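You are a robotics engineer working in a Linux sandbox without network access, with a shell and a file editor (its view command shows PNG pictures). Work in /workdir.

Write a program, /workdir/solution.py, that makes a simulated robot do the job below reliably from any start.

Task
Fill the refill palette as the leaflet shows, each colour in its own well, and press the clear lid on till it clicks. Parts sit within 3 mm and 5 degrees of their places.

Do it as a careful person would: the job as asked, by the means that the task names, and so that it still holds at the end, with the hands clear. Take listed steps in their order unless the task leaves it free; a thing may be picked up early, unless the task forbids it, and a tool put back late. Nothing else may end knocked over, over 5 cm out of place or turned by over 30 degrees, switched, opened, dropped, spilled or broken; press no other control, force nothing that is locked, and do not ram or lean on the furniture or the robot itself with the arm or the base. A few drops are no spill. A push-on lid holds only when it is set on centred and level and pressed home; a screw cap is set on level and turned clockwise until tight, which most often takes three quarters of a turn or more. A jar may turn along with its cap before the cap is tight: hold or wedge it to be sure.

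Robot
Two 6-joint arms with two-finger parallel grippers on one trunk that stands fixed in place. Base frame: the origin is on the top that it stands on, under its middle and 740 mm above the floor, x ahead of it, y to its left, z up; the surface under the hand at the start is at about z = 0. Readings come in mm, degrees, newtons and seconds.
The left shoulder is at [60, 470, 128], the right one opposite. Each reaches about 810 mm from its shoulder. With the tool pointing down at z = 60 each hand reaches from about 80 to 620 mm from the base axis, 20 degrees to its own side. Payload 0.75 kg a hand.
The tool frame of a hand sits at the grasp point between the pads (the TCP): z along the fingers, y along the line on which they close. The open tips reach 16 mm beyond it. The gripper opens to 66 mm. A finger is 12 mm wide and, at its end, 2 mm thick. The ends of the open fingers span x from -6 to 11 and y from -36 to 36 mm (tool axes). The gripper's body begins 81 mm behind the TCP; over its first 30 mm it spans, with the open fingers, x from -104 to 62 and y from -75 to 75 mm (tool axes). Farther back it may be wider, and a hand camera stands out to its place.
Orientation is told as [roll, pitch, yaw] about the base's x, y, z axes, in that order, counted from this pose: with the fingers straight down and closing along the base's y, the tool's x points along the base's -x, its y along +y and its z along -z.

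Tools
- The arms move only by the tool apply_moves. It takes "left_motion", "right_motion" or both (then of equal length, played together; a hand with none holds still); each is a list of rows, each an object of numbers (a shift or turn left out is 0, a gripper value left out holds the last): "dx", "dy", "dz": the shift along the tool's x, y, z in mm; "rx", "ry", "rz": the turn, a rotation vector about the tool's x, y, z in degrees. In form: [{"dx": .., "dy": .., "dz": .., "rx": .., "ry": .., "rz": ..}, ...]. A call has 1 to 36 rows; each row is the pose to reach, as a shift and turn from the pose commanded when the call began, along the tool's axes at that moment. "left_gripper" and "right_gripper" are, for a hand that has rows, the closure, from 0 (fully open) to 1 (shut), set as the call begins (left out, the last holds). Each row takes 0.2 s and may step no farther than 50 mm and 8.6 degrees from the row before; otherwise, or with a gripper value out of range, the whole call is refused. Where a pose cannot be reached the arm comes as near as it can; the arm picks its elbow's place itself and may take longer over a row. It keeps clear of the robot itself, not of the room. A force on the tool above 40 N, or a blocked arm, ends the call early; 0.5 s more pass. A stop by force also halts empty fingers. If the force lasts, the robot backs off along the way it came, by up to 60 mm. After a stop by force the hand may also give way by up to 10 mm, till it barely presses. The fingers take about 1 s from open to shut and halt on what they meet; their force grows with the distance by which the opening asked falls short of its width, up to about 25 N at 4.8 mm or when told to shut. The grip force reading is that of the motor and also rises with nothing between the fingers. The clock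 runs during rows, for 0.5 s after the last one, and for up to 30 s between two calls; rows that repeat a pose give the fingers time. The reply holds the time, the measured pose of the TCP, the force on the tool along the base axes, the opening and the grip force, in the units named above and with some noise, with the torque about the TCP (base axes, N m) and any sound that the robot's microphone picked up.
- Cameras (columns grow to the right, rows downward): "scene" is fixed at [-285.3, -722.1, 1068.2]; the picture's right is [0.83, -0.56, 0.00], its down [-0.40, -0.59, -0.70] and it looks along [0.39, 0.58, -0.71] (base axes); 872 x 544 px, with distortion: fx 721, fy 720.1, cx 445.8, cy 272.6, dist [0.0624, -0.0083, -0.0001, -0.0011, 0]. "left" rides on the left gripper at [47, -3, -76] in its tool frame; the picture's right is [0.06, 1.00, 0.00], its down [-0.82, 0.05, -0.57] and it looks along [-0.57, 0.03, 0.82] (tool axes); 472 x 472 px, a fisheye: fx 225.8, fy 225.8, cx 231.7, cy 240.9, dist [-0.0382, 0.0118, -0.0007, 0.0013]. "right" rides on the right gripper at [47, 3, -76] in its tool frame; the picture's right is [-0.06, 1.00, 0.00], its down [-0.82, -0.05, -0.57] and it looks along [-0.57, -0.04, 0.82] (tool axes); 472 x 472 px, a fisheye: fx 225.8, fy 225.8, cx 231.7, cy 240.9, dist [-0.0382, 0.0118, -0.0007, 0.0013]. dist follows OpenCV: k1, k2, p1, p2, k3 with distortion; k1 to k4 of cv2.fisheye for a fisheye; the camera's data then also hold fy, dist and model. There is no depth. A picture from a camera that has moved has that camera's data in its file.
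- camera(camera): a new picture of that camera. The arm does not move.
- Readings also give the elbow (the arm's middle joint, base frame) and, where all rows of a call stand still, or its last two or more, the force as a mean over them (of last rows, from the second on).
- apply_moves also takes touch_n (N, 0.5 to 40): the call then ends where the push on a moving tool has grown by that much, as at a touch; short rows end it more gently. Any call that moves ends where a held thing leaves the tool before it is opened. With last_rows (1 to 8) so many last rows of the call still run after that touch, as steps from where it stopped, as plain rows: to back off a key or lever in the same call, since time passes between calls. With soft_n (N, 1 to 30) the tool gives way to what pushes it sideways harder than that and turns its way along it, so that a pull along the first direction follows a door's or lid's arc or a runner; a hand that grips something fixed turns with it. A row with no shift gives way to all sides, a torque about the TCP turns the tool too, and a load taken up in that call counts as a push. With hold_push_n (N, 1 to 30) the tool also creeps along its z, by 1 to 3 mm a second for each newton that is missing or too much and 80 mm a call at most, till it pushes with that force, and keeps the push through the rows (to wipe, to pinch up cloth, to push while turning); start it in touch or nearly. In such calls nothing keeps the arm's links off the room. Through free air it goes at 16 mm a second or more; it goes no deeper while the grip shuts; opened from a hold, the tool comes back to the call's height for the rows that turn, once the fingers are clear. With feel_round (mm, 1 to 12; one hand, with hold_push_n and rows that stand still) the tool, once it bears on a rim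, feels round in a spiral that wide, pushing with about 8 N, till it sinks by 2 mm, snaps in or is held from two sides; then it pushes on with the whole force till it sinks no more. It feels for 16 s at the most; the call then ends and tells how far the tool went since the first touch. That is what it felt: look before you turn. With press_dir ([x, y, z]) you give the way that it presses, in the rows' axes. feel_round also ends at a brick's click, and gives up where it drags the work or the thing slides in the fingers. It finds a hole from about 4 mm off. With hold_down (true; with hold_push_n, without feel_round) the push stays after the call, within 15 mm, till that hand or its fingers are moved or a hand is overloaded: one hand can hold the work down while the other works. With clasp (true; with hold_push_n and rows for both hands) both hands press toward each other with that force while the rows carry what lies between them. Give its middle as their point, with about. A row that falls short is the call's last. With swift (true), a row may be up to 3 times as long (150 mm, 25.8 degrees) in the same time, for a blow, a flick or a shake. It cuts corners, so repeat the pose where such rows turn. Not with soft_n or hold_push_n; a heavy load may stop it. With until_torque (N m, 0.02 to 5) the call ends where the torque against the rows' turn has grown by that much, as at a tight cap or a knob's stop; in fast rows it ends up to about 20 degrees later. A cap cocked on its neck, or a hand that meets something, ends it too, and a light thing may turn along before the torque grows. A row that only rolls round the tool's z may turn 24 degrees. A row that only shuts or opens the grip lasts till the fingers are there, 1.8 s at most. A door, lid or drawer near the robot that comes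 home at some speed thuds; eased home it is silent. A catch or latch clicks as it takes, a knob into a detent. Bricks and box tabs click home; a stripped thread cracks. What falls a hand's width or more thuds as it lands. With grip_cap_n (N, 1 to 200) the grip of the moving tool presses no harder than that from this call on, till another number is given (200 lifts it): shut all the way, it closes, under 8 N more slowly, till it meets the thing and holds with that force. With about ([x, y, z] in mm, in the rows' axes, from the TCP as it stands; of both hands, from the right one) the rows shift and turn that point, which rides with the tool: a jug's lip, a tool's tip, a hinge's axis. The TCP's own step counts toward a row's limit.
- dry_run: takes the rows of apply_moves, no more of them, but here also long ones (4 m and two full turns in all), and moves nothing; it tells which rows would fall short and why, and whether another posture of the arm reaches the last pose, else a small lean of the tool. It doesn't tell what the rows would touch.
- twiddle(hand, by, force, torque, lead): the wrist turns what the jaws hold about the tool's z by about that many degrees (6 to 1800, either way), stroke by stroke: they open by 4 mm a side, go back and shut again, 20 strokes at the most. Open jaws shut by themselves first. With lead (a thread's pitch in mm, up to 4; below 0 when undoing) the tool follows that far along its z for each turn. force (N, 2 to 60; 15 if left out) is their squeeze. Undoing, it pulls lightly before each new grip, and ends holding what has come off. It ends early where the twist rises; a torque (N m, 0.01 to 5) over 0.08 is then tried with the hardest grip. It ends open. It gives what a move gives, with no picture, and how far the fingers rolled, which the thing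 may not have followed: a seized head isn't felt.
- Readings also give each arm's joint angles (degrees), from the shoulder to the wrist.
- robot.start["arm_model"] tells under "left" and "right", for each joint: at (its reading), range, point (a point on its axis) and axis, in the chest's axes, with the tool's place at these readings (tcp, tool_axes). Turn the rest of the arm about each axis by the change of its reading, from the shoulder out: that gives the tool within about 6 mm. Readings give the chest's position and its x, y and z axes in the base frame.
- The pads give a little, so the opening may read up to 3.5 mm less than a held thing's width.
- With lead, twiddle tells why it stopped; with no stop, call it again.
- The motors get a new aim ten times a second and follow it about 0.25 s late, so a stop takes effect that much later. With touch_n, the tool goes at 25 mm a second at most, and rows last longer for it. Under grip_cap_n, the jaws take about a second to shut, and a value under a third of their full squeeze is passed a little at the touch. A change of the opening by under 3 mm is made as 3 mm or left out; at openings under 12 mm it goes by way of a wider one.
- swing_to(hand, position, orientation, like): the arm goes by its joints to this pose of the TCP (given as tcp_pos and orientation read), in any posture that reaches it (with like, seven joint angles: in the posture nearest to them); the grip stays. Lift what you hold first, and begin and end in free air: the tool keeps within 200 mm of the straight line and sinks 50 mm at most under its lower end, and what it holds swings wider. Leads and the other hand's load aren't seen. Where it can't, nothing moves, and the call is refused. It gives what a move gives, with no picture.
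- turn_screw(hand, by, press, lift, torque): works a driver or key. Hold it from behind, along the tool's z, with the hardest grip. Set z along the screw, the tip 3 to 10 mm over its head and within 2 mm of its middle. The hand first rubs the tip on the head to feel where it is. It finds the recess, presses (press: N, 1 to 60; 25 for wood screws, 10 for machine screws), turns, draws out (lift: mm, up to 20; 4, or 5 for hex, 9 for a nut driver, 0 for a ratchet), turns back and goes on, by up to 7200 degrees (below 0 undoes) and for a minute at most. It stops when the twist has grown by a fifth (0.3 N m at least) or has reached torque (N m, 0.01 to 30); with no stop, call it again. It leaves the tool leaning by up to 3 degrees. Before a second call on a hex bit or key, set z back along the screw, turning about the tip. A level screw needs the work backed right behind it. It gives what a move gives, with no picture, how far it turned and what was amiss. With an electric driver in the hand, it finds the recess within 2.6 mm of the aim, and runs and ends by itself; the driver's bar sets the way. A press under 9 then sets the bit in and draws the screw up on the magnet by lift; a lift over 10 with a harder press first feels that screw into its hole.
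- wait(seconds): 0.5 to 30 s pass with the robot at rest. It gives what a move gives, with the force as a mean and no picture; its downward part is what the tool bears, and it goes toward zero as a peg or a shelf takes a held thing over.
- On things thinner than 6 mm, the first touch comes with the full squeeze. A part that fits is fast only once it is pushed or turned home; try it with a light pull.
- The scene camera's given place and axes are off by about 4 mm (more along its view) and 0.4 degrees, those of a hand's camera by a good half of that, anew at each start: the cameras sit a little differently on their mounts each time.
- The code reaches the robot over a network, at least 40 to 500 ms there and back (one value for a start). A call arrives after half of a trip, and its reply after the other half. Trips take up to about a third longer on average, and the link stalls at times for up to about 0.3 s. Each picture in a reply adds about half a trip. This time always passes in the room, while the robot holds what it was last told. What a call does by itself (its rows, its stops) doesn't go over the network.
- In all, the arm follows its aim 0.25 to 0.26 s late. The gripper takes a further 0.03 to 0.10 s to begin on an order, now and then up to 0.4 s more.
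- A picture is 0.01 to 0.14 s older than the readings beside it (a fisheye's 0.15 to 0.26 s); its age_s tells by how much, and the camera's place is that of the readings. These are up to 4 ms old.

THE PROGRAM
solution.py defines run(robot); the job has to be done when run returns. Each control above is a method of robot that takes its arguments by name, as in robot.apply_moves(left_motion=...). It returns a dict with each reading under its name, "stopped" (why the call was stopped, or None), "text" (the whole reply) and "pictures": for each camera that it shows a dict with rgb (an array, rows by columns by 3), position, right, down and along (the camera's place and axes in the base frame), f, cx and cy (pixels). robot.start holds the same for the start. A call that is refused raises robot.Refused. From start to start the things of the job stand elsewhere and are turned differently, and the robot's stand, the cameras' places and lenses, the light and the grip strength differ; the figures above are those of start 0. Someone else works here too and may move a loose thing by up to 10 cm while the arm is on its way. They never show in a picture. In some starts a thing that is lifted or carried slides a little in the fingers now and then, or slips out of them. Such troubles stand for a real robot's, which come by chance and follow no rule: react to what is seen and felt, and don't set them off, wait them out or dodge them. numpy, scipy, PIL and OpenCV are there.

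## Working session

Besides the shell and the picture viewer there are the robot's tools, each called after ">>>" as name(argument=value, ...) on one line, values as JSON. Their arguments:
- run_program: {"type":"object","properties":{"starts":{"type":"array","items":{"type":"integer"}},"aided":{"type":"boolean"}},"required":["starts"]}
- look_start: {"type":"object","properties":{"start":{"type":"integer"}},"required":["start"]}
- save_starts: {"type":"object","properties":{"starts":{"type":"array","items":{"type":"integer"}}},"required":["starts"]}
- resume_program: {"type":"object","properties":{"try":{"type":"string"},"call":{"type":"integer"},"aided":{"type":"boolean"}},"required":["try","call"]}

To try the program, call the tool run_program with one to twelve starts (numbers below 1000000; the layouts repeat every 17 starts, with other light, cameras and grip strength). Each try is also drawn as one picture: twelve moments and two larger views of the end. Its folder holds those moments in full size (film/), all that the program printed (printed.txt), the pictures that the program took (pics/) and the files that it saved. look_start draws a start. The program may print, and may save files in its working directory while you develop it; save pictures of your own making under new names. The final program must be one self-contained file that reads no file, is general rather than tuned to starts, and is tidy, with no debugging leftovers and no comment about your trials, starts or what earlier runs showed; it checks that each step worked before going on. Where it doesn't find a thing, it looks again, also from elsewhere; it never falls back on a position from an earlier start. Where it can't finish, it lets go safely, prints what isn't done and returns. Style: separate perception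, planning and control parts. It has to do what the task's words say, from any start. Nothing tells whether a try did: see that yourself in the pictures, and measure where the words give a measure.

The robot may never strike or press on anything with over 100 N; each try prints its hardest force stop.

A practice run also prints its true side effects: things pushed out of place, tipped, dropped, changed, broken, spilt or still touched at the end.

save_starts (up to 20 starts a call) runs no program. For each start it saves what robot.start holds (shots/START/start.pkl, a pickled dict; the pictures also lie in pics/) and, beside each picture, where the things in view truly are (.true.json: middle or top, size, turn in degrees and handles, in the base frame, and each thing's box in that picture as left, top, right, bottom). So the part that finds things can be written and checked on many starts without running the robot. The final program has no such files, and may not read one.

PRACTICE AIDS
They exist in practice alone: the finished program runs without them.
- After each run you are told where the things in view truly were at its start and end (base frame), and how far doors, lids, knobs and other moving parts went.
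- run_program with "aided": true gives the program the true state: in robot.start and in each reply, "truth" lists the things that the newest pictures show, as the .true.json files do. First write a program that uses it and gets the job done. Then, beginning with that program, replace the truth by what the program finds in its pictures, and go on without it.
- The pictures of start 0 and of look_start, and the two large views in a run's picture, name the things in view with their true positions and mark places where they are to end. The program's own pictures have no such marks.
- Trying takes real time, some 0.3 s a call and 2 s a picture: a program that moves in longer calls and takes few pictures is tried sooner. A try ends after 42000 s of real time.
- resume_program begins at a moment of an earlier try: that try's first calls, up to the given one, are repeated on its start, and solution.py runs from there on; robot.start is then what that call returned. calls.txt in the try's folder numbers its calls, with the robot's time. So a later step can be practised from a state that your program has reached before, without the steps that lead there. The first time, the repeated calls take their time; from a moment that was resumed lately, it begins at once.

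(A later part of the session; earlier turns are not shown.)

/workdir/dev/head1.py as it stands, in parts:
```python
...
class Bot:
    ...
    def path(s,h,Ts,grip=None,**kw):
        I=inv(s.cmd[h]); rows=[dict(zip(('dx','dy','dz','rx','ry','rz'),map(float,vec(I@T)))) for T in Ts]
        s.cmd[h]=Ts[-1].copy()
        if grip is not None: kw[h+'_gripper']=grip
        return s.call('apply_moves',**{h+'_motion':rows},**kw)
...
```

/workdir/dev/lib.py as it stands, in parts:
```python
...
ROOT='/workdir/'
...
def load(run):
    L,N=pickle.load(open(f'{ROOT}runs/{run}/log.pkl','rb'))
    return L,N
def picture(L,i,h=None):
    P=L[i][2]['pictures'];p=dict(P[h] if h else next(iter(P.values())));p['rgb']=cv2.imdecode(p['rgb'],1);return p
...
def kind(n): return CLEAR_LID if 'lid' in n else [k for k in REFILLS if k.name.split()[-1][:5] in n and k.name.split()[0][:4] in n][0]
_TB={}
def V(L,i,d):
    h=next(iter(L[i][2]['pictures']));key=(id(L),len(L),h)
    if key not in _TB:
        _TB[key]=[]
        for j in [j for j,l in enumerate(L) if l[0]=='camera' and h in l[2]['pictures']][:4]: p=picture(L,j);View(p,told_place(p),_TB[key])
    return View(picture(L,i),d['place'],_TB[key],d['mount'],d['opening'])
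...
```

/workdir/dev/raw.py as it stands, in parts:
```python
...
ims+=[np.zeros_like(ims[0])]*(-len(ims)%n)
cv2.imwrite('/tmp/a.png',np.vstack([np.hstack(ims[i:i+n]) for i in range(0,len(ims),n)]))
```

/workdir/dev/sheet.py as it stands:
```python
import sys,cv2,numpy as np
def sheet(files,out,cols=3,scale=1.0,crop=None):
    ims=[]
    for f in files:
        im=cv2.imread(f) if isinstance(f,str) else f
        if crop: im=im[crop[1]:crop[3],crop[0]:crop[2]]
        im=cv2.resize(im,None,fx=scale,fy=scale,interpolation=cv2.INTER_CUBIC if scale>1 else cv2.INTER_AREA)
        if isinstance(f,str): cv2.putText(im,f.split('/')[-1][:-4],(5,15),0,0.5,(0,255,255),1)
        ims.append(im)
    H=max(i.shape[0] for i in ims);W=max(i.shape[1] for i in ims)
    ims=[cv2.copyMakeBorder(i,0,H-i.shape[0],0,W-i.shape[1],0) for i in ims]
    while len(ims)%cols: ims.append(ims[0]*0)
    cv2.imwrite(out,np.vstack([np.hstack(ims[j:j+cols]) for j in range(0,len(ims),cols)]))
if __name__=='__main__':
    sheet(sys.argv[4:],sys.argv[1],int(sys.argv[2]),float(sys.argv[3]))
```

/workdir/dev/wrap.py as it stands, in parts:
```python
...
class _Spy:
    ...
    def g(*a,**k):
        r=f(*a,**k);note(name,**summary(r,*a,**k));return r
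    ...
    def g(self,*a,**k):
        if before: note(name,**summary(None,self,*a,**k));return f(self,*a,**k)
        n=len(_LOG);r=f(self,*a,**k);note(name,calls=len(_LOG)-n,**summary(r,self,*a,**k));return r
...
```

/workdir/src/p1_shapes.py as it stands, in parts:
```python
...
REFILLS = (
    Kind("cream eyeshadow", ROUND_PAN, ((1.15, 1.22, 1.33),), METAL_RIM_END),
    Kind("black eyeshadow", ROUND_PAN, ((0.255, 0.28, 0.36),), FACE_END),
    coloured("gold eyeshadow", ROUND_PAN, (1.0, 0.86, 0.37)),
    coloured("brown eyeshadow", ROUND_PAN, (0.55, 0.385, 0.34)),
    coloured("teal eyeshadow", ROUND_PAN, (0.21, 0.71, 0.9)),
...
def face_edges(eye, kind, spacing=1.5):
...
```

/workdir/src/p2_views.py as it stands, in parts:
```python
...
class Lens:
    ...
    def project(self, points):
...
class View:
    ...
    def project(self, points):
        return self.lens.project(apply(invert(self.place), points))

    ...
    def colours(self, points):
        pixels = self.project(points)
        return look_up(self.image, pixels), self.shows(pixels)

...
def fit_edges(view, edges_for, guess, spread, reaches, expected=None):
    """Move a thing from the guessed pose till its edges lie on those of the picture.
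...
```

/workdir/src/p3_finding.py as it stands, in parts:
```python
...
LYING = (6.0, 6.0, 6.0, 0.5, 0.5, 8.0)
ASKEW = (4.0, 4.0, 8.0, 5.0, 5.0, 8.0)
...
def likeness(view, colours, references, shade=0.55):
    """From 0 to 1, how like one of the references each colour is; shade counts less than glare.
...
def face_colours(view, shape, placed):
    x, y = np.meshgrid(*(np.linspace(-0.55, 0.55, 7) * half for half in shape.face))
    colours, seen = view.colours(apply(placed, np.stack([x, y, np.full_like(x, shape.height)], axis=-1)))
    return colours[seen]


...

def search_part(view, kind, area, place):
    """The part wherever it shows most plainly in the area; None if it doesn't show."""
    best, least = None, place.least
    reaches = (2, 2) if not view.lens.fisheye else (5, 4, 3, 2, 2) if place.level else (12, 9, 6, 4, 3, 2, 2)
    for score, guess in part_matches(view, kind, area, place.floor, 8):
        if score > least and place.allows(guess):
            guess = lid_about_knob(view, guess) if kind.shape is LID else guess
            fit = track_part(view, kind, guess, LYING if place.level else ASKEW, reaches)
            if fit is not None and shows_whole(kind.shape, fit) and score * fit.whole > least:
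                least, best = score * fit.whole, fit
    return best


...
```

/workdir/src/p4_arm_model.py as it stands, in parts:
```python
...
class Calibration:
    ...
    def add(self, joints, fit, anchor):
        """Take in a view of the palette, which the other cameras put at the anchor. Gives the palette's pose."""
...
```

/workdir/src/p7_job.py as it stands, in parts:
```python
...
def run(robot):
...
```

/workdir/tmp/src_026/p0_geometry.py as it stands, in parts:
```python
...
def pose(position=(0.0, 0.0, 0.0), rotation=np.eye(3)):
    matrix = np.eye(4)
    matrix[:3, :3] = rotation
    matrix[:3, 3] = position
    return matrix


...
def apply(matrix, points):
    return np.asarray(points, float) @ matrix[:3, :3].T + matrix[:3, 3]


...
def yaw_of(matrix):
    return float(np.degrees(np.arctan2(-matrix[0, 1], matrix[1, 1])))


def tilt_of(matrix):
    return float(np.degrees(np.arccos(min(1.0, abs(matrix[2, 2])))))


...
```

```bash
cd /workdir && ls runs | sed 's/_start.*//' | sort | uniq -c | tail -9 && cat > /tmp/r.py <<'E'
import sys;sys.path.insert(0,'/workdir/dev')
from lib import *
L,N=load('037_start5102')
looks={i:d for i,t,d in N if t=='look'}
for i,t,d in N:
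    if t=='follow_palette' and d['fit'] is None: print(i,'palette none')
    if t=='track_part' and 'blusher' in d['part'] and i in looks and d['fit'] is None:
        v=V(L,i,looks[i]);k=kind(d['part'])
        fit=fit_edges(v,lambda e:face_edges(e,k),d['guess'],LYING,(6,4,3,2,2))
        c=face_colours(v,k.shape,fit.pose)
        if len(c)<10: continue
        a=likeness(v,c,k.colours,shade=1.5).mean()
        print(i,looks[i]['hand'],d['part'],'sup %.2f'%fit.support,np.median(c,0),'like %.2f'%a,v.brightest)
E
python3 /tmp/r.py | awk '!s[$1]++'; python3 dev/sm.py 037_start6025 | grep -n -i -A28 "put_in_place.*black" | head -60 | cut -c1-170
```

```text
      6 023
      6 024
      5 025
     12 026
     12 027
      6 028
     12 029
      1 030
     12 037
194 left pink blusher sup 0.97 [1.02 0.93 1.45] like 0.16 [1.02 1.2  1.54]
248 left orange blusher sup 0.97 [1.02 1.05 0.89] like 0.01 [1.02 1.2  1.54]
278 left orange blusher sup 1.00 [1.02 0.99 0.85] like 0.03 [1.02 1.21 1.55]
304 left orange blusher sup 1.00 [1.03 1.01 0.86] like 0.03 [1.03 1.22 1.57]
334 left orange blusher sup 0.96 [1.04 1.01 0.87] like 0.02 [1.04 1.24 1.59]
362 left orange blusher sup 0.99 [1.05 0.99 0.84] like 0.04 [1.05 1.24 1.59]
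389 left orange blusher sup 0.99 [1.04 1.08 0.92] like 0.01 [1.04 1.24 1.59]
413 left orange blusher sup 1.00 [1.04 1.04 0.89] like 0.02 [1.04 1.23 1.58]
64: 170     0 put_in_place {'part': 'black eyeshadow'}
65- 174     0 crossing (285.8 308.1 0.6 y80.0 t0.1)
66- 176   271 settle calls 1
67- 177   272 sink left -0.6 at [285.62 306.79   8.6 ] calls 1
68- 180   276 pick_up black eyeshadow left held (2.7 0.0 22.8 y-0.0 t0.0) op 24.6 calls 10
69- 182   287 recover {}
70: 185   291 put_in_place {'part': 'black eyeshadow'}
71- 189     0 recover {}
72: 190   296 put_in_place {'part': 'black eyeshadow'}
73- 194     0 recover {}
74: 195   302 put_in_place {'part': 'black eyeshadow'}
75- 199     0 recover {}
76: 200   307 put_in_place {'part': 'black eyeshadow'}
77- 204     0 recover {}
78: 205   313 put_in_place {'part': 'black eyeshadow'}
79- 209     0 recover {}
80: 210   319 put_in_place {'part': 'black eyeshadow'}
81- 214     0 recover {}
82- 215   324 put_in_place {'part': 'pink blusher'}
83- 219     0 crossing (345.6 244.6 2.7 y-175.3 t0.1)
84- 221   333 settle calls 1
85- 222   334 sink left 0.3 at [345.72 244.19   9.99] calls 1
86- 225   338 pick_up pink blusher left held (3.5 -0.0 23.7 y-0.0 t0.0) op 30.9 calls 10
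87- 230   346 settle calls 2
88- 231     0 settle calls 0
89- 231     0 line_up (264.1 -21.7 7.0 y-108.8 t0.1) held (3.5 -0.0 24.1 y-0.0 t0.0) calls 6
90- 233   348 sink left 0.5 at [263.63 -20.69   9.97] calls 2
91- 236   352 sink left 1.8 at [263.71 -20.99   9.29] calls 3
92- 241     0 crossing (59.1 35.5 8.7 y-0.3 t0.0)
93- 241     0 check_seated off [ 0.08 -0.49  0.  ] yaw -0.3
94- 241     0 put_in_place {'part': 'orange blusher'}
95- 245     0 crossing (344.2 325.0 1.8 y-94.3 t0.1)
96- 246   364 settle calls 0
97- 247   365 sink left -1.1 at [343.   326.73   8.34] calls 1
98- 250   369 pick_up orange blusher left held (2.5 -0.0 22.3 y-0.0 t0.0) op 30.9 calls 9
99- 254   376 settle calls 1
100- 255     0 settle calls 0
101- 255     0 line_up (223.5 -7.7 8.1 y-108.9 t0.1) held (2.5 -0.0 22.6 y-0.0 t0.0) calls 5
102- 258   380 sink left 0.2 at [222.87  -6.85  10.83] calls 3
103- 261   384 sink left 1.5 at [222.52  -6.55   9.14] calls 3
104- 266     0 crossing (58.6 -7.7 8.1 y0.2 t0.1)
105- 266     0 check_seated off [-0.37 -0.71  0.  ] yaw 0.2
106- 266     0 put_in_place {'part': 'brush'}
107- 271     0 crossing (207.0 -170.6 3.5 y88.5 t0.2)
108- 272   404 settle calls 0
```

```bash
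cd /workdir && cat > /tmp/r.py <<'E'
import sys;sys.path.insert(0,'/workdir/dev')
from lib import *
def crop(run,i,name,r=75,z=3):
    L,N=load(run);looks={j:d for j,t,d in N if t=='look'}
    v=V(L,i,looks[i]);g=[d for j,t,d in N if j==i and t=='track_part' and name in d['part']]
    c=v.project(apply((g[0]['fit']['pose'] if g[0]['fit'] else g[0]['guess']),(0,0,13))).astype(int)
    im=cv2.copyMakeBorder(picture(L,i)['rgb'][...,::-1],r,r,r,r,0)[c[1]:c[1]+2*r,c[0]:c[0]+2*r]
    im=cv2.resize(im,None,fx=z,fy=z,interpolation=cv2.INTER_CUBIC);cv2.putText(im,f'{run[-4:]}:{i}',(5,20),0,.6,(0,255,255),2);return im
L,N=load('037_start6025')
for i,t,d in N:
    if 182<i<196 and t in('track_part','search_part') and 'black' in d['part']:
        print(i,t,None if not d['fit'] else (d['fit']['pose'][:3,3],round(tilt_of(d['fit']['pose']),1),round(d['fit']['support'],2)),d.get('floor'),d['guess'][:3,3] if 'guess' in d else '')
lk=[i for i,t,d in N if t=='look' and 182<i<196];print(lk)
ims=[crop('037_start5102',194,'pink'),crop('037_start5102',248,'orange'),crop('037_start5102',389,'orange')]+[crop('037_start6025',i,'black') for i in lk[:3]]
cv2.imwrite('/tmp/a.png',np.vstack([np.hstack(ims[i:i+3]) for i in range(0,len(ims),3)]))
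E
python3 /tmp/r.py | head -40
```

```text
187 search_part None 4.0 
187 track_part (array([236.02,  33.9 ,  23.56]), 0.0, np.float64(0.77)) None [236.73  32.75  11.  ]
187 search_part (array([236.02,  33.9 ,  23.56]), 0.0, np.float64(0.77)) 11.0 
189 track_part None None [236.62  33.87  11.  ]
192 search_part None 4.0 
192 track_part (array([236.26,  33.7 ,  21.06]), 0.0, np.float64(0.77)) None [236.12  33.37  11.  ]
192 search_part (array([236.26,  33.7 ,  21.06]), 0.0, np.float64(0.77)) 11.0 
194 track_part None None [236.57  33.74  11.  ]
[187, 189, 192, 194]
```

View /tmp/a.png

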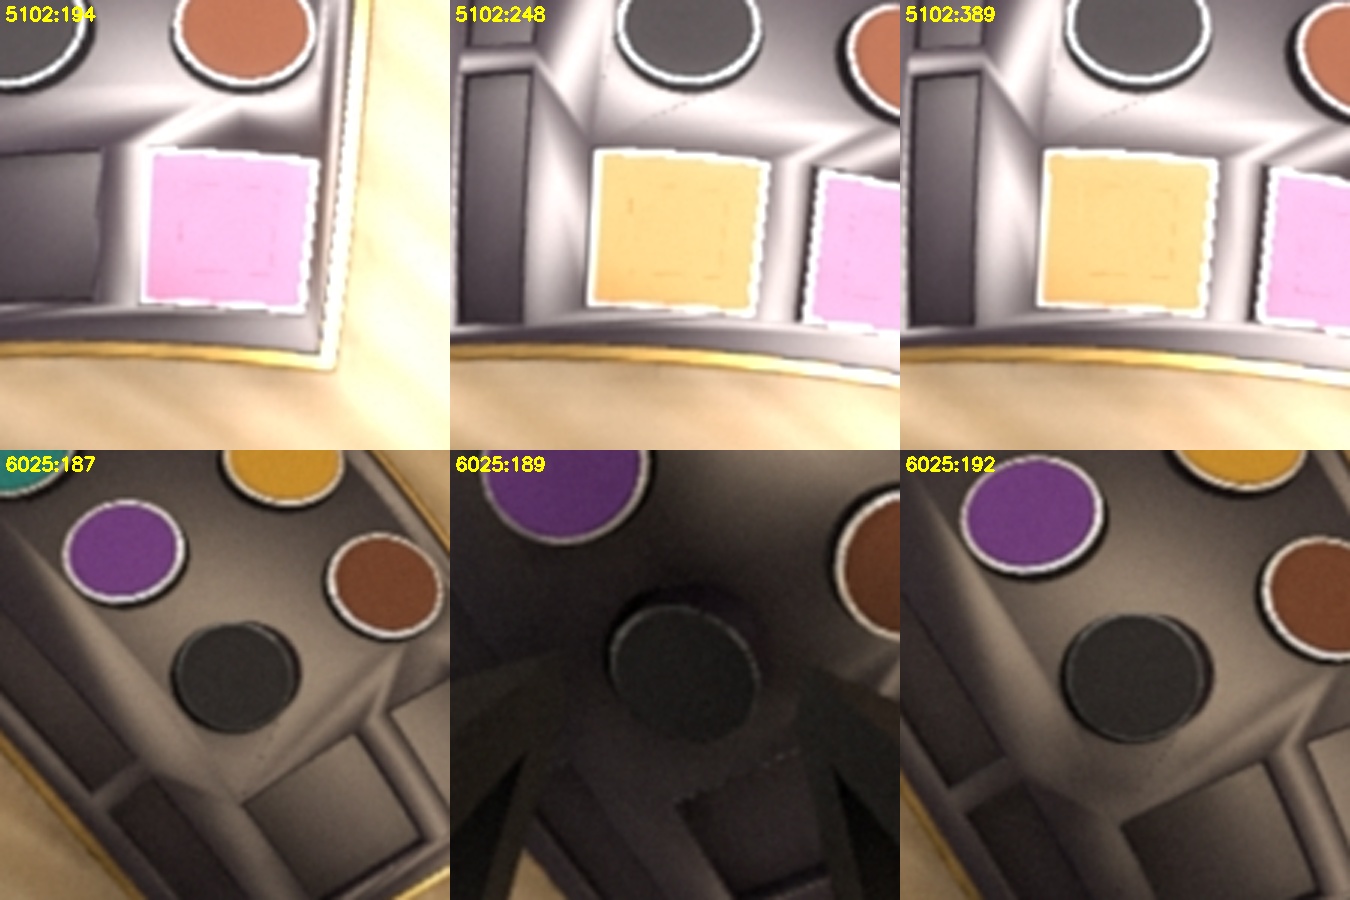

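```bash
cd /workdir && cat src/p5_planning.py
```

```text
# ======================================================================================
# Planning: what lies where, and how the hand gets at it
# ======================================================================================

APPROACH_GAP = 5.0         # between each open finger and the part
RELEASE_GAP = 3.0
CAMERA_OFFSET = 47.0       # from the fingers to the hand's camera, along the tool's x
LOOK_HEIGHT = 45.0         # of the fingertips over their place on the part
LOOKOUT_HEIGHT = 128.0
CARRY_HEIGHT = 38.0        # of a carried part's underside
PASSING_HEIGHT = 55.0      # of empty fingertips on a long way
LEAST_ROOM = 7.0
HAND_BODY = (((-21.0, 0.0, -81.0), (83.0, 28.0)), ((0.0, 0.0, -81.0), (28.0, 75.0)))    # middles and half sizes
LEAFLET_GAP = 12.0
TRUNK_GAP = 30.0           # between the hand's outline and the trunk's axis
HAND_CORE = (22.0, 60.0)   # half sizes of the part of the hand that must stay ...
BASE_GAP = 118.0           # ... this far from the axis of the arm's own base
BASE_RADIUS = 185.0        # within which the tool passes over that base, at the lookouts' height
TURNING_RADIUS = 175.0     # from the trunk's axis, beyond which the hand can turn any way


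@dataclass(eq=False)
class Part:
    kind: Kind
    well: Well = None
    pose: np.ndarray = None     # where it was last seen
    seat: np.ndarray = None     # in the palette's frame, once it sits in its well
    origins: tuple = ()         # where it has been taken from
    blocked: tuple = ()         # yaws of the tool at which the fingers didn't get down beside it


@dataclass
class Load:
    """A part in the fingers."""
    part: Part
    held: np.ndarray            # in the tool's frame
    first_base: np.ndarray      # its base when the fingers closed

    @property
    def base(self):
        """The middle of its underside, in the tool's frame."""
        return self.held[:3, 3]


class Scene:
    """Where the things were last seen."""

    def __init__(self):
        self.refills = [Part(kind) for kind in REFILLS]
        self.lid = Part(CLEAR_LID, LID_WELL)
        self.palette = self.leaflet = None

    def contents(self, but=None):
        """The palette's empty wells, and the kinds and poses of what sits in the others."""
        seated = [part for part in self.refills if part.seat is not None]
        taken = [part.well for part in seated] + [but]
        return [well for well in WELLS if well not in taken], [(part.kind, part.seat) for part in seated]

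    def on_palette(self, placed):
        return self.palette is not None and footprint_distance(self.palette, PALETTE_HALF, placed[:3, 3]) < 0

    def on_lid(self, placed, margin=0.0):
        return self.lid.pose is not None and footprint_distance(self.lid.pose, LID.half, placed[:3, 3]) < margin

    def at_knob(self, placed):
        return self.lid.pose is not None and footprint_distance(self.lid.pose, LID.face, placed[:3, 3]) < 12.0

    def behind_leaflet(self, placed):
        if self.leaflet is None:
            return False
        across, _, ahead = apply(invert(self.leaflet), placed[:3, 3])
        return ahead < 0 and abs(across) < LEAFLET_HALF[0] + 40.0

    def beside_palette(self, placed):
        return not (self.on_palette(placed) or self.behind_leaflet(placed))

    def in_the_open(self, placed):
        return self.beside_palette(placed) and not self.on_lid(placed)

    def resting_places(self, part):
        """Where the part may lie, the likeliest first."""
        if part is self.lid:
            laid = Place(LID_REST, self.beside_palette, FAINT)
            fallen = Place(16.0, lambda placed: not self.behind_leaflet(placed), PLAIN, level=False)
            return (fallen, laid) if part.origins else (laid,)
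        return (Place(TRAY_FLOOR, self.in_the_open, PLAIN), Place(PALETTE_HEIGHT - 3.0, self.on_palette, VERY_PLAIN),
                Place(LID_REST + LID_DEPTH, lambda placed: self.on_lid(placed) and not self.at_knob(placed), PLAIN))

    def taken(self, placed, but):
        return any(footprint_distance(other.pose, other.kind.shape.half, placed[:3, 3]) < 0
                   for other in self.refills if other is not but and other.pose is not None)

    def obstacles(self, but):
        """What stands on the table: (pose, half sizes, whether it is round, height of its top)."""
        found = [] if self.palette is None else [(self.palette, PALETTE_HALF, False, PALETTE_HEIGHT)]
        for part in self.refills + [self.lid]:
            placed, shape = part.pose if part.seat is None else self.palette @ part.seat, part.kind.shape
            if part is not but and placed is not None:
                found.append((placed, shape.half, not shape.period, placed[2, 3] + shape.height))
        return found

    def leaflet_gap(self, tool):
        """How far the hand's body stays in front of the leaflet."""
        if self.leaflet is None:
            return np.inf
        return min(apply(invert(self.leaflet) @ tool, box_corners(*box))[:, 2].min() for box in HAND_BODY)

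    def in_free_air(self, tool):
        """The pose, drawn back from the trunk and the leaflet till the hand can turn any way."""
        outward = tool[:3, 3] * (1, 1, 0)
        tool = pose(unit(outward) * max(0.0, TURNING_RADIUS - np.linalg.norm(outward))) @ tool
        gap = min(self.leaflet_gap(tool @ flat_pose(0.0, 0.0, 0.0, yaw)) for yaw in range(0, 360, 15))
        if gap > LEAFLET_GAP:
            return tool
        away = self.leaflet[:3, 2] * (1, 1, 0)
        return pose(away / (away @ away) * (LEAFLET_GAP - gap)) @ tool


def footprint_distance(placed, half, points, is_round=False):
    """How far the nearest of the points lies outside a thing's footprint; below 0 if inside."""
    local = apply(invert(levelled(placed, 0.0)), np.atleast_2d(points))[:, :2]
    if is_round:
        return np.linalg.norm(local, axis=1).min() - half[0]
    outside = np.abs(local) - half
    return np.min(np.linalg.norm(np.maximum(outside, 0.0), axis=1) + np.minimum(outside.max(axis=1), 0.0))


def finger_gap(tool, opening, obstacles):
    feet = apply(tool, [[x, side * (opening / 2 + y), FINGERTIP[2]]
                        for x in (-6.0, 2.5, 11.0) for y in (0.0, 5.0) for side in (-1, 1)])
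    return min((footprint_distance(placed, half, feet, is_round)
                for placed, half, is_round, top in obstacles if top > feet[:, 2].mean() + 1.0), default=np.inf)


def trunk_gap(tool):
    return min(footprint_distance(tool @ pose(middle), half, (0.0, 0.0, 0.0)) for middle, half in HAND_BODY)


def base_gap(arm, tool):
    return min(footprint_distance(tool @ pose((0.0, 0.0, z)), HAND_CORE, arm.chain.points[SHOULDER])
               for z in (-60.0, -190.0))


def well_pose(well):
    """Of a part that sits in the well, in the palette's frame."""
    return pose((well.x, well.y, PALETTE_HEIGHT - well.shape.seat_depth))


def turns_alike(shape):
    return [flat_pose(0.0, 0.0, 0.0, yaw) for yaw in np.arange(0.0, 360.0, shape.period or 20.0)]


def holds(shape):
    """Poses of the part in the tool's frame, the best first: the hand leans only where it has to."""
    if shape is LID:
        ways = [(yaw, pitch) for yaw in (90, 0) for pitch in (0, 15, -15, 30, -30)]
    else:
        ways = [(0, pitch) for pitch in (0, 15, -15)]
    between_pads = pose(FINGERTIP - (0.0, 0.0, shape.grip_depth / 2))
    to_underside = pose((0.0, 0.0, shape.grip_depth / 2 - shape.height))
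    return [between_pads @ pose(rotation=turn((0, pitch, 0)) @ TOOL_DOWN @ turn((0, 0, yaw))) @ to_underside
            for yaw, pitch in ways]


def look_pose(grasp):
    """From here the camera looks straight down on what the fingers will grasp, or nearly so beside the trunk."""
    tool = raised(down_pose(*grasp[:3, 3], yaw_of(grasp)) @ pose((-CAMERA_OFFSET, 0.0, 0.0)), LOOK_HEIGHT)
    outward = unit(tool[:3, 3] * (1, 1, 0))
    return pose(outward * np.clip(TRUNK_GAP + 20.0 - trunk_gap(tool), 0.0, 25.0)) @ tool


def merit(arm, scene, part, tools, finger_room):
    """How well the arm can take up these poses, the first with its fingers beside the part; None if it can't."""
    from_body = min(min(trunk_gap(tool) - TRUNK_GAP, base_gap(arm, tool) - BASE_GAP) for tool in tools) - arm.caution
    if from_body < 0 or min(scene.leaflet_gap(tool) for tool in tools) < LEAFLET_GAP:
        return None
    room = min(arm.chain.room(tool) for tool in tools) - arm.caution
    if room < LEAST_ROOM:
        return None
    gap = finger_gap(tools[0], part.kind.shape.grip_width + 2 * finger_room, scene.obstacles(part))
    turning = abs(wrap(yaw_of(tools[0]) - yaw_of(arm.tool)))
    return min(room, 25.0) / 10 + min(from_body, 35.0) / 10 + min(gap, 5.0) - turning / 120


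def best_of(options):
    """The best of some (merit, option), leaving out those with no merit; None if none is left."""
    return max((each for each in options if each[0] is not None), key=lambda each: each[0], default=(None, None))[1]


def plan_grasp(arm, scene, part, placed, held):
    """The part's pose, turned to the look-alike that is best for taking it in this hold; None if out of reach."""
    options = []
    for turned in turns_alike(part.kind.shape):
        tool = placed @ turned @ invert(held)
        score = merit(arm, scene, part, [tool, raised(tool, CARRY_HEIGHT), look_pose(tool)], APPROACH_GAP)
        if score is not None:
            score -= 8.0 * sum(abs(wrap(yaw_of(tool) - yaw, 180.0)) < 35.0 for yaw in part.blocked)
        options.append((score, placed @ turned))
    return best_of(options)


def plan_placing(arm, scene, part, held):
    """The part's pose in the palette's frame, turned so that the hand has room and its camera overlooks the palette."""
    options = []
    for turned in turns_alike(part.kind.shape):
        seat = well_pose(part.well) @ turned
        tool = scene.palette @ seat @ invert(held)
        score = merit(arm, scene, part, [tool, raised(tool, CARRY_HEIGHT)], RELEASE_GAP)
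        if score is not None:
            score += 2.5 * tool[:3, 0] @ scene.palette[:3, :3] @ unit(seat[:3, 3] * (-1, -1, 0))
        options.append((score, seat))
    return best_of(options)


def plan_taking(arms, scene, part):
    """An arm, a hold and the part's pose for it: if possible such that the part can be put in place with them."""
    second_best = None
    for held in holds(part.kind.shape):
        for arm in arms:
            placed = plan_grasp(arm, scene, part, part.pose, held)
            if placed is not None and plan_placing(arm, scene, part, held) is not None:
                return arm, held, placed
            if placed is not None and second_best is None:
                second_best = arm, held, placed
    return second_best


def plan_putting_back(arm, scene, load):
    """The first place that the load was taken from which is free and in reach."""
    part = load.part
    spots = (plan_grasp(arm, scene, part, origin, load.held)
             for origin in part.origins if not scene.taken(origin, part))
    return next((spot for spot in spots if spot is not None), part.origins[-1])


def plan_handover(giver, taker, scene, load, table):
    """A pose for the load on the bare table, in reach of both arms; None if there is none."""
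    (points, bare), shape = table, load.part.kind.shape
    step = points[0, 1, 0] - points[0, 0, 0]
    options = []
    for yaw in np.arange(0.0, 360.0, 30.0):
        footprint = np.uint8(stencil(shape.half, yaw, step, 0.0, not shape.period) > 0.5)
        around = cv2.erode(bare, footprint, borderValue=0.0)[::5, ::5]
        for (x, y, _), margin in zip(points[::5, ::5][around > 14.0], around[around > 14.0]):
            options.append((min(margin, 30.0) + min(np.hypot(x, y), TURNING_RADIUS) / 4 - abs(y) / 10, x, y, yaw))
    for _, x, y, yaw in sorted(options, reverse=True)[:150]:
        spot = flat_pose(x, y, 0.0, yaw)
        tool = spot @ invert(load.held)
        if (merit(giver, scene, load.part, [tool, raised(tool, CARRY_HEIGHT)], RELEASE_GAP) is not None
                and plan_grasp(taker, scene, load.part, spot, holds(shape)[0]) is not None):
            return spot
    return None


def within_reach(arm, tool):
    """The pose, drawn towards the arm's shoulder as far as it takes."""
    inward = unit((arm.chain.points[SHOULDER] - tool[:3, 3]) * (1, 1, 0))
    for _ in range(20):
        if arm.chain.room(tool) >= LEAST_ROOM:
            break
        tool = pose(10.0 * inward) @ tool
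    return tool


def view_from_above(arm, scene, part):
    """A pose that shows the part from straight above, with the hand turned no more than it has to be."""
    position = (part.pose @ invert(holds(part.kind.shape)[0]))[:3, 3]
    tools = [look_pose(down_pose(*position, yaw_of(arm.tool) + change))
             for change in sorted(range(-150, 181, 30), key=abs)]
    possible = (tool for tool in tools if merit(arm, scene, part, [tool], 0.0) is not None)
    return next(possible, within_reach(arm, tools[0]))


def parked(arm):
    return down_pose(*(arm.chain.points[SHOULDER, :2] + (270.0, 0.0)), 225.0, 0.0)


def lookout_over(arm, scene, point, yaw):
    return within_reach(arm, scene.in_free_air(down_pose(*point[:2], LOOKOUT_HEIGHT, yaw)))


def lookouts(arm, scene):
    """Poses from which the arm's camera overlooks its half of the work area."""
    side = np.sign(arm.chain.points[SHOULDER, 1])
    return [lookout_over(arm, scene, (x, side * y), side * yaw)
            for x, y, yaw in ((200, 170, 0), (320, 220, 0), (320, 20, 0), (180, 0, 0), (210, 330, 0), (260, 200, -90))]


def palette_views(arm, scene):
    """Poses that show the palette from several sides and distances."""
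    bearing = arm.chain.bearing(scene.palette[:3, 3])
    views = []
    for yaw, height, back in ((0, 110, 0), (80, 75, 30), (-80, 90, 50), (-20, 70, 80)):
        position = scene.palette[:3, 3] - turn((0.0, 0.0, bearing)) @ (back, 0.0, 0.0)
        tool = down_pose(*position[:2], height, bearing + yaw) @ pose((-35.0, 0.0, 0.0))
        views.append(within_reach(arm, scene.in_free_air(tool)))
    return views


def reading_views(arm, scene):
    """Poses that show the leaflet, close up if it is known where it stands."""
    side = np.sign(arm.chain.points[SHOULDER, 1])
    target = np.array([340.0, 0.0, 60.0]) if scene.leaflet is None else apply(scene.leaflet, DIAGRAM_CENTRE)
    views = []
    for yaw, pitch, distance in ((10, 35, 110.0), (25, 25, 135.0)):
        rotation = turn((0.0, 0.0, -side * yaw)) @ turn((0.0, -pitch, 0.0)) @ TOOL_DOWN
        views.append(pose(target - rotation[:, 2] * distance, rotation))
    return [tool for tool in views if arm.chain.room(tool) >= LEAST_ROOM and scene.leaflet_gap(tool) > LEAFLET_GAP]


def route(arm, scene, goal, load):
    """Poses that lead the tool, with its load if it has one, over everything to the goal."""
    start, lowest = arm.tool, FINGERTIP if load is None else load.base
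    radius = max(45.0, 0.0 if load is None else np.hypot(*load.part.kind.shape.half) + 10.0)

    def above(tool, height):
        return raised(tool, max(0.0, height - apply(tool, lowest)[2]))

    long_way = not is_near(start, goal, 70.0, 25.0)
    stops = [above(tool, PASSING_HEIGHT if long_way and load is None else CARRY_HEIGHT) for tool in (start, goal)]
    if long_way:
        stops[1:1] = [scene.in_free_air(tool) for tool in stops]
    line = np.vstack([np.linspace(first[:3, 3], last[:3, 3], 20) for first, last in zip(stops, stops[1:])])
    tops = [top for placed, half, _, top in scene.obstacles(None if load is None else load.part)
            if footprint_distance(placed, half, line) < radius]
    stops = [above(tool, max(tops, default=0.0) + 12.0) for tool in stops]
    if long_way and np.linalg.norm((line - arm.chain.points[SHOULDER])[:, :2], axis=1).min() < BASE_RADIUS:
        stops = [raised(tool, max(0.0, LOOKOUT_HEIGHT - tool[2, 3])) for tool in stops]
    kept = [goal]
    for tool in reversed(stops):
        if min(np.linalg.norm(pose_change(tool, other)) for other in (kept[0], start)) > 4.0:
            kept.insert(0, tool)
    return kept
```

```bash
cd /workdir && cat > dev/z20.py <<'E'
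"""Face colours at all well-supported fits in the logs."""
import sys;sys.path.insert(0,'/workdir/dev')
from lib import *
import lib
OUT=[]
for r in sorted(os.listdir(ROOT+'runs')):
    if r[:3] in sys.argv[1:] and os.path.exists(f'{ROOT}runs/{r}/log.pkl'):
        L,N=load(r);looks={i:d for i,t,d in N if t=='look'};lib._TB.clear();last=(None,None)
        searched={(i,d['part']) for i,t,d in N if t=='search_part'};done=set()
        for i,t,d in N:
            if t=='track_part' and i in looks and 'lid' not in d['part'] and (i,d['part']) not in done and (d['fit'] or (i,d['part']) not in searched):
                if last[0]!=i: last=(i,V(L,i,looks[i]))
                v=last[1];k=kind(d['part'])
                if d['fit']: T,sup=d['fit']['pose'],d['fit']['support']
                else: f=fit_edges(v,lambda e:face_edges(e,k),d['guess'],LYING,(6,4,3,2,2));T,sup=f.pose,f.support
                if sup<0.75: continue
                c=face_colours(v,k.shape,T);done.add((i,d['part']))
                if len(c)>=10: OUT.append((r,i,k.name,d['fit'] is not None,sup,c,v.brightest))
pickle.dump(OUT,open('/tmp/faces_%s.pkl'%sys.argv[1],'wb'))
E
(python3 dev/z20.py 026 037 030 & python3 dev/z20.py 027 021 022; wait)
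cat > dev/z21.py <<'E'
import sys;sys.path.insert(0,'/workdir/dev')
from lib import *
from types import SimpleNamespace as S
O=sum((pickle.load(open(f,'rb')) for f in glob.glob('/tmp/faces_*.pkl')),[])
for k in REFILLS:
    R=[(likeness(S(brightest=b),c,k.colours,1.5).mean(),r,i,np.median(c,0)) for r,i,n,ok,sup,c,b in O if n==k.name]
    if not R: continue
    R.sort(key=lambda x:x[0]);a=np.array([x[0] for x in R])
    print(k.name,len(R),'pct1,5,50',np.percentile(a,[1,5,50]),'ref',k.colours[0])
    seen=set()
    for l,r,i,c in R:
        if r not in seen and len(seen)<4 and l<0.45: seen.add(r);print('    %.2f'%l,r,i,c)
E
python3 dev/z21.py
```

```text
cream eyeshadow 443 pct1,5,50 [0.43 0.61 0.9 ] ref (1.15, 1.22, 1.33)
    0.25 021_start111 56 [1.23 1.43 1.63]
    0.34 037_start6023 48 [1.15 1.34 1.49]
    0.37 037_start6095 51 [1.05 1.25 1.52]
    0.39 026_start214 49 [1.05 1.26 1.52]
black eyeshadow 580 pct1,5,50 [0.44 0.62 0.88] ref (0.255, 0.28, 0.36)
    0.23 030_start5102 202 [0.38 0.41 0.52]
    0.32 037_start5102 168 [0.36 0.39 0.5 ]
    0.38 026_start211 172 [0.1  0.1  0.12]
    0.40 026_start214 161 [0.35 0.38 0.49]
gold eyeshadow 476 pct1,5,50 [0.61 0.78 0.93] ref (1.0, 0.86, 0.37)
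    0.37 037_start6046 67 [0.36 0.29 0.09]
brown eyeshadow 373 pct1,5,50 [0.46 0.64 0.91] ref (0.55, 0.385, 0.34)
    0.25 037_start6046 86 [0.17 0.11 0.08]
    0.29 037_start6081 103 [0.69 0.5  0.49]
    0.37 037_start6055 119 [0.69 0.51 0.48]
    0.43 027_start318 111 [0.67 0.49 0.46]
teal eyeshadow 504 pct1,5,50 [0.63 0.75 0.94] ref (0.21, 0.71, 0.9)
    0.40 037_start6081 291 [0.3  0.93 1.18]
    0.44 026_start207 318 [0.3  0.91 1.15]
purple eyeshadow 578 pct1,5,50 [0.68 0.79 0.96] ref (0.55, 0.36, 1.05)
blue eyeshadow 204 pct1,5,50 [0.62 0.83 0.97] ref (0.3, 0.53, 1.37)
green eyeshadow 167 pct1,5,50 [0.59 0.78 0.96] ref (0.48, 0.88, 0.45)
pink blusher 591 pct1,5,50 [0.67 0.78 0.94] ref (1.21, 0.68, 1.17)
    0.16 037_start5102 194 [1.03 0.93 1.44]
orange blusher 696 pct1,5,50 [0.11 0.66 0.93] ref (1.2, 0.78, 0.5)
    0.01 037_start5102 389 [1.04 1.06 0.9 ]
    0.11 026_start205 318 [1.05 0.94 0.76]
    0.12 022_start1 316 [1.2  0.96 0.79]
    0.19 026_start204 317 [1.09 0.93 0.73]
brush 458 pct1,5,50 [0.62 0.69 0.89] ref (1.1, 0.9, 1.18)
    0.32 026_start214 277 [1.08 1.29 1.63]
    0.40 021_start102 427 [1.15 1.27 1.64]
lip gloss 562 pct1,5,50 [0.59 0.67 0.82] ref (0.88, 0.22, 0.34)
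    0.35 026_start212 273 [1.16 0.33 0.49]
```

```bash
cd /workdir && cat > /tmp/r.py <<'E'
import sys;sys.path.insert(0,'/workdir/dev')
from lib import *
L,N=load('037_start6025');looks={j:d for j,t,d in N if t=='look'};k=kind('black eyeshadow')
for i,t,d in N:
    if 185<i<215 and t=='track_part' and 'black' in d['part']:
        v=V(L,i,looks[i]);o=[]
        for sp in (LYING,ASKEW,(4,4,4,12,12,8)):
            f=fit_edges(v,lambda e:face_edges(e,k),d['guess'],sp,(9,6,4,2,2))
            o.append('sup %.2f t%2.0f %s'%(f.support,tilt_of(f.pose),apply(f.pose,(0,0,13)).round(0)))
        c=face_colours(v,k.shape,f.pose)
        print(i,d['fit'] is not None,'yaw %.0f'%yaw_of(looks[i]['tool']),o,np.median(c,0),'%.2f'%likeness(v,c,k.colours,1.5).mean())
E
python3 /tmp/r.py; cat dev/inject.py
```

```text
187 True yaw -149 ['sup 0.73 t 0 [236.  34.  37.]', 'sup 0.67 t 0 [236.  34.  42.]', 'sup 0.73 t 3 [236.  34.  35.]'] [0.28 0.31 0.41] 0.78
189 False yaw -140 ['sup 0.38 t 0 [237.  33.  26.]', 'sup 0.44 t 6 [237.  33.  26.]', 'sup 0.71 t16 [237.  33.  25.]'] [0.16 0.18 0.24] 0.81
192 True yaw -140 ['sup 0.77 t 0 [236.  34.  34.]', 'sup 0.77 t 0 [236.  34.  34.]', 'sup 0.75 t 1 [236.  34.  33.]'] [0.27 0.29 0.39] 0.87
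194 False yaw -140 ['sup 0.27 t 0 [238.  34.  26.]', 'sup 0.38 t 4 [238.  34.  26.]', 'sup 0.56 t16 [238.  34.  26.]'] [0.14 0.15 0.21] 0.77
197 True yaw -140 ['sup 0.77 t 0 [236.  34.  35.]', 'sup 0.79 t 0 [236.  34.  35.]', 'sup 0.44 t 2 [237.  33.  29.]'] [0.24 0.26 0.36] 0.88
199 False yaw -140 ['sup 0.40 t 0 [237.  34.  26.]', 'sup 0.52 t 4 [237.  34.  26.]', 'sup 0.65 t14 [237.  34.  25.]'] [0.14 0.16 0.22] 0.79
202 True yaw -140 ['sup 0.75 t 0 [236.  34.  35.]', 'sup 0.73 t 0 [236.  34.  35.]', 'sup 0.69 t 1 [236.  34.  34.]'] [0.28 0.31 0.41] 0.78
204 False yaw -140 ['sup 0.38 t 0 [237.  34.  26.]', 'sup 0.42 t 4 [237.  33.  25.]', 'sup 0.71 t16 [237.  34.  25.]'] [0.14 0.16 0.22] 0.77
207 True yaw -140 ['sup 0.77 t 0 [236.  34.  34.]', 'sup 0.79 t 0 [236.  34.  35.]', 'sup 0.77 t 2 [236.  34.  34.]'] [0.26 0.29 0.39] 0.87
209 False yaw -140 ['sup 0.33 t 0 [237.  33.  25.]', 'sup 0.38 t 4 [237.  33.  25.]', 'sup 0.65 t16 [237.  34.  25.]'] [0.16 0.18 0.24] 0.77
212 True yaw -140 ['sup 0.71 t 0 [236.  34.  34.]', 'sup 0.71 t 1 [236.  34.  34.]', 'sup 0.71 t 0 [236.  34.  33.]'] [0.27 0.3  0.4 ] 0.82
214 False yaw -140 ['sup 0.40 t 0 [237.  34.  27.]', 'sup 0.46 t 5 [237.  34.  26.]', 'sup 0.73 t16 [237.  34.  25.]'] [0.14 0.16 0.22] 0.80
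# ---- practice only: let carried things fall, to try the recovery
_DROPPED=set();_RNG=None;_P=0.5
_move=Worker.move
def _move_dropping(self,goal,opening=None):
    global _RNG
    if _RNG is None: _RNG=np.random.default_rng(int(abs(self.robot.start['pictures']['scene']['position'][0])*100)+_SEED)
    load,arm=self.load,self.arm
    if load is None or load.part in _DROPPED: return _move(self,goal,opening)
    _DROPPED.add(load.part)
    if _RNG.random()>(_PL if load.part is self.scene.lid else _P): return _move(self,goal,opening)
    follow=arm._follow
    def split(aims,opening=None):
        arm._follow=follow
        k=int(np.clip(_RNG.uniform(0,1.1)*len(aims),1,len(aims)-3))
        follow(aims[:k]);print('drop',load.part.kind.name,(arm.tool@load.held)[:3,3].round())
        follow(aims[k:k+1],load.part.kind.shape.grip_width+5);arm.aim=arm.joints
        raise Setback('let fall for practice')
    arm._follow=split
    _move(self,goal,opening)
Worker.move=_move_dropping
_SEED=0;_PL=1.0;_P=0.0
```

```bash
cd /workdir && cat > /tmp/r.py <<'E'
import sys;sys.path.insert(0,'/workdir/dev')
from lib import *
L,N=load('037_start6046');looks={j:d for j,t,d in N if t=='look'};k=kind('teal eyeshadow')
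rec=[i for i,t,d in N if t=='recover'];print(rec)
for i,t,d in N:
    if rec[0]-6<i<rec[0]+12 and t=='track_part' and 'teal' in d['part']:
        v=V(L,i,looks[i]);f=fit_edges(v,lambda e:face_edges(e,k),d['guess'],LYING,(9,6,4,2,2));c=face_colours(v,k.shape,f.pose)
        print(i,d['fit'] is not None,d['guess'][:3,3],'sup %.2f'%f.support,f.pose[:3,3],np.median(c,0),'%.2f'%likeness(v,c,k.colours,1.5).mean())
E
python3 /tmp/r.py; sed -n 1,100p src/p0_geometry.py | grep -n -A4 "^def levelled\|^def raised\|^def is_near\|^def tilt_of"; cat src/p6_control.py
```

```text
[103, 327]
101 True [103.5 145.5   4. ] sup 0.90 [104.24 146.14  -0.62] [0.22 0.76 0.97] 0.95
103 False [104.11 146.17   0.  ] sup 0.00 [104.11 146.17   0.  ] [0.84 0.84 0.8 ] 0.00
106 True [ 72.11 235.67   4.  ] sup 1.00 [ 73.2  238.7    0.05] [0.18 0.66 0.85] 0.97
108 True [ 72.57 239.77   4.  ] sup 0.83 [ 72.68 239.79  -1.09] [0.21 0.73 0.94] 0.98
110 True [ 72.5  239.85   0.  ] sup 1.00 [ 73.67 239.15   0.78] [0.18 0.65 0.84] 0.96
61:def raised(matrix, height):
62-    return pose((0.0, 0.0, height)) @ matrix
63-
64-
65:def levelled(matrix, z):
66-    return flat_pose(*matrix[:2, 3], z, yaw_of(matrix))
67-
68-
69-def yaw_of(matrix):
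--
73:def tilt_of(matrix):
74-    return float(np.degrees(np.arccos(min(1.0, abs(matrix[2, 2])))))
75-
76-
77-def wrap(angle, period=360.0):
--
90:def is_near(first, second, distance, angle):
91-    """Whether two poses agree, but for their height."""
92-    change = pose_change(first, second)
93-    return np.hypot(*change[:2]) < distance and np.linalg.norm(change[3:]) < angle
94-
# ======================================================================================
# Control
# ======================================================================================

ROW_KEYS = ("dx", "dy", "dz", "rx", "ry", "rz")
MOST_ROWS = 36
STIFFNESS = np.array([80.0, 500.0, 425.0, 19.0, 70.0, 19.5])  # N m a radian


class Setback(Exception):
    """A step didn't work, and may be tried again."""


class Arm:
    """One arm. Goals are true poses of the tool; the soft joints are led so that they come to rest there."""

    def __init__(self, robot, hand):
        self.robot, self.hand = robot, hand
        self.chain = Chain(robot.start, hand)
        self.calibration = Calibration(self.chain)
        self.trim = {1: np.zeros(6), -1: np.zeros(6)}
        self.tables, self.clicked = [], False
        self.caution = 0.0       # added to the planner's margins after the arm has fallen short
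        self._read(robot.start)
        self.mount = invert(self.read_pose) @ told_place(robot.start["pictures"][hand])
        self.aim = self.joints + self._rest_lead(self.joints)

    @property
    def tool(self):
        return self.calibration.tool(self.joints)

    def height_of(self, point):
        return apply(self.tool, point)[2]

    def _read(self, reply):
        def reading(name):
            return np.array(reply[f"{self.hand}_{name}"])

        rotation = Rotation.from_euler("xyz", reading("orientation"), degrees=True).as_matrix() @ TOOL_DOWN
        self.read_pose = pose(reading("tcp_pos"), rotation)
        self.joints = self.chain.inverse(self.read_pose, reading("joint angles")[DRIVEN_JOINTS])
        self.opening = float(reading("opening"))
        self.clicked |= any(sound in str(reply.get("heard")) for sound in ("snap", "click"))

    def _reaches(self, joints):
        """How far out from the shoulder the elbow and the wrist are."""
        points = self.chain.pivots(joints)[1]
        outward = unit((points[WRIST] - points[SHOULDER]) * (1, 1, 0))
        return (points[[ELBOW, WRIST]] - points[SHOULDER]) @ outward

    def _sag(self, joints):
        elbow, wrist = self._reaches(joints)
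        return np.array([0.0, -0.0011 * (elbow + 1.7 * wrist), -0.0017 * (wrist - elbow), 0.0, 0.0, 0.0])

    def _friction(self, joints):
        """How far each joint's aim must lead to move it. The shoulder's friction grows with its load."""
        return np.array([0.2, 0.35 + 0.0012 * self._reaches(joints)[1], 0.38, 0.2, 0.24, 0.2])

    def _rest_lead(self, joints):
        """The lead of the aim at which no joint creeps."""
        return self._sag(joints) + (self.trim[1] + self.trim[-1]) / 2

    def _push_lead(self, joints, directions):
        """The lead that moves the joints with a direction and leaves the others at rest."""
        up, down = self.trim[1] + self._friction(joints), self.trim[-1] - self._friction(joints)
        return self._sag(joints) + np.where(directions > 0, up, np.where(directions < 0, down, (up + down) / 2))

    def _follow(self, aims, opening=None):
        """Play a list of aims for the joints, one in each row; long steps are divided."""
        options = {} if opening is None else {f"{self.hand}_gripper": 1 - opening / FULL_OPENING}
        steps = []
        for before, aim in zip([self.aim] + aims, aims):
            change = pose_change(self.chain.forward(aim), self.chain.forward(before))
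            count = int(max(np.linalg.norm(change[:3]) / 45.0, np.linalg.norm(change[3:]) / 8.0)) + 1
            steps += list(np.linspace(before, aim, count + 1)[1:])
        for first in range(0, len(steps), MOST_ROWS):
            origin = invert(self.chain.forward(self.aim))
            part = steps[first:first + MOST_ROWS]
            rows = [dict(zip(ROW_KEYS, to_vector(origin @ self.chain.forward(aim)).tolist())) for aim in part]
            reply = self.robot.apply_moves(**{f"{self.hand}_motion": rows}, **options)
            self._read(reply)
            self.aim = part[-1]
            if "out of reach" in reply["text"]:
                self.aim, self.caution = self.joints, self.caution + 5.0
                raise Setback(f"the {self.hand} arm can't get there")
            if reply["stopped"]:
                self.aim = self.joints
                raise Setback(f"the {self.hand} arm stopped: {reply['stopped']}")

    def take_up(self):
        """Rise a little by an absolute command, so that the aim is known again."""
        joints = self.calibration.joints(raised(self.tool, 6.0), self.joints)
        aim = joints + self._rest_lead(joints)
        command = self.chain.forward(aim)
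        orientation = Rotation.from_matrix(command[:3, :3] @ TOOL_DOWN).as_euler("xyz", degrees=True)
        self._read(self.robot.swing_to(hand=self.hand, position=command[:3, 3].tolist(),
                                       orientation=orientation.tolist(), like=np.insert(joints, 2, 0.0).tolist()))
        self.aim = aim

    def _straight(self, first, goal, step):
        """Joint angles along a straight line, with a soft start and end."""
        last = self.calibration.joints(goal)
        start = self.calibration.tool(first)
        spin = (last - first) @ self.chain.yaw_rates
        spin += wrap(yaw_of(goal) - yaw_of(start) - spin)
        lean = turn_vector(turn((0.0, 0.0, -spin)) @ goal[:3, :3] @ start[:3, :3].T)
        shift = goal[:3, 3] - start[:3, 3]
        even_steps = max(np.linalg.norm(shift) / step, np.hypot(spin, np.linalg.norm(lean)) / 7.5, 1)
        count = int(np.ceil(np.pi / 2 * even_steps))
        path = [first]
        for share in (1 - np.cos(np.pi * np.arange(1, count + 1) / count)) / 2:
            rotation = turn((0.0, 0.0, spin * share)) @ turn(lean * share) @ start[:3, :3]
            path.append(self.calibration.joints(pose(start[:3, 3] + shift * share, rotation), path[-1]))
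        return path[1:]

    def travel(self, *goals, step=35.0, opening=None):
        path = [self.joints]
        for goal in goals:
            path += self._straight(path[-1], goal, step)
        aims = [joints + self._push_lead(joints, np.sign(joints - before)) for before, joints in zip(path, path[1:])]
        self._follow(aims + [aims[-1], path[-1] + self._rest_lead(path[-1])], opening)
        if not is_near(self.tool, goals[-1], 20.0, 8.0):
            raise Setback(f"the {self.hand} arm fell short")

    def _nudge(self, target, directions, learn=True):
        """Move only the joints with a direction to the target, and learn how much lead that takes."""
        ends = np.where(directions != 0, target, self.joints)
        self._follow([ends + self._push_lead(ends, directions)] * 2 + [ends + self._rest_lead(ends)])
        if learn:
            band = self._friction(ends)
            short = 0.4 * np.clip(target - self.joints, -band, band)
            for direction, trim in self.trim.items():
                trim[:] = np.clip(trim + short * (directions == direction), -band / 2, band / 2)

    def settle(self, goal, point, play, twist, above):
        """Come to rest so that, when the shoulder alone lowers the tool, this point of it meets its goal.

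        play (mm) and twist (degrees) are the errors allowed; above is the height at which to wait.
        """
        target = self.calibration.joints(goal, self.joints)
        slope = self.chain.jacobian(target + self.calibration.offsets, apply(goal, point))
        target[SHOULDER] += above / slope[2, SHOULDER]
        on_arrival = slope - np.outer(slope[:, SHOULDER], slope[2]) / slope[2, SHOULDER]
        allowed = np.array([play, play, above / 2, 1.2, 1.2, twist])
        effect = np.vstack([on_arrival[:2], slope[2], on_arrival[3:]]) / allowed[:, None]
        for tries in range(16):
            miss = target - self.joints
            error = effect @ miss
            if max(np.hypot(*error[:2]), np.abs(error[2:]).max()) < 1 + tries / 16:
                return
            blame = np.linalg.norm(effect, axis=0) * np.abs(miss)
            self._nudge(target, np.sign(miss) * (blame >= min(0.45, blame.max())), learn=tries > 0)
        raise Setback(f"the {self.hand} arm doesn't come to rest where it should")

    def rock(self, point, rise):
        """Raise or lower a point of the tool by the shoulder alone, so that the other joints stay as they are."""
        rate = self.chain.jacobian(self.joints, apply(self.read_pose, point))[2, SHOULDER]
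        change = np.eye(6)[SHOULDER] * rise / rate
        self._nudge(self.joints + change, np.sign(change), False)

    def sink(self, point, height, within):
        """Lower a point of the tool till it is at the height or held up. Gives its lowest."""
        extra, lowest = 0.0, self.height_of(point)
        while lowest > height + within and extra < 2.0:
            self.rock(point, -min(self.height_of(point) - height, 9.0) - extra)
            extra = extra + 1.1 if self.height_of(point) > lowest - 0.4 else 0.0
            lowest = min(lowest, self.height_of(point))
        return lowest

    def press(self, forces):
        """Push straight down with each force in turn, till one after a click."""
        start = self.joints
        lead = np.degrees(-np.degrees(self.chain.jacobian(start)[2]) / 1000 / STIFFNESS)
        try:
            for force in forces:
                last = self.clicked
                self._follow([start + self._push_lead(start, np.sign(lead) * (force * np.abs(lead) > 0.05))
                              + force * lead] * 3)
                if last:
                    break
        except Setback:
            self.take_up()
        self._follow([self.joints + self._rest_lead(self.joints)] * 2)

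    def grip(self, opening):
        self._follow([self.aim] * (3 if opening else 6), opening)

    def find_camera(self):
        mount = find_mount(self._picture(), self.mount, self.opening)
        self.mount = self.mount if mount is None else mount
        return mount is not None

    def _picture(self):
        return self.robot.camera(camera=self.hand)["pictures"][self.hand]

    def look(self):
        return View(self._picture(), self.tool @ self.mount, self.tables, self.mount, self.opening)
```

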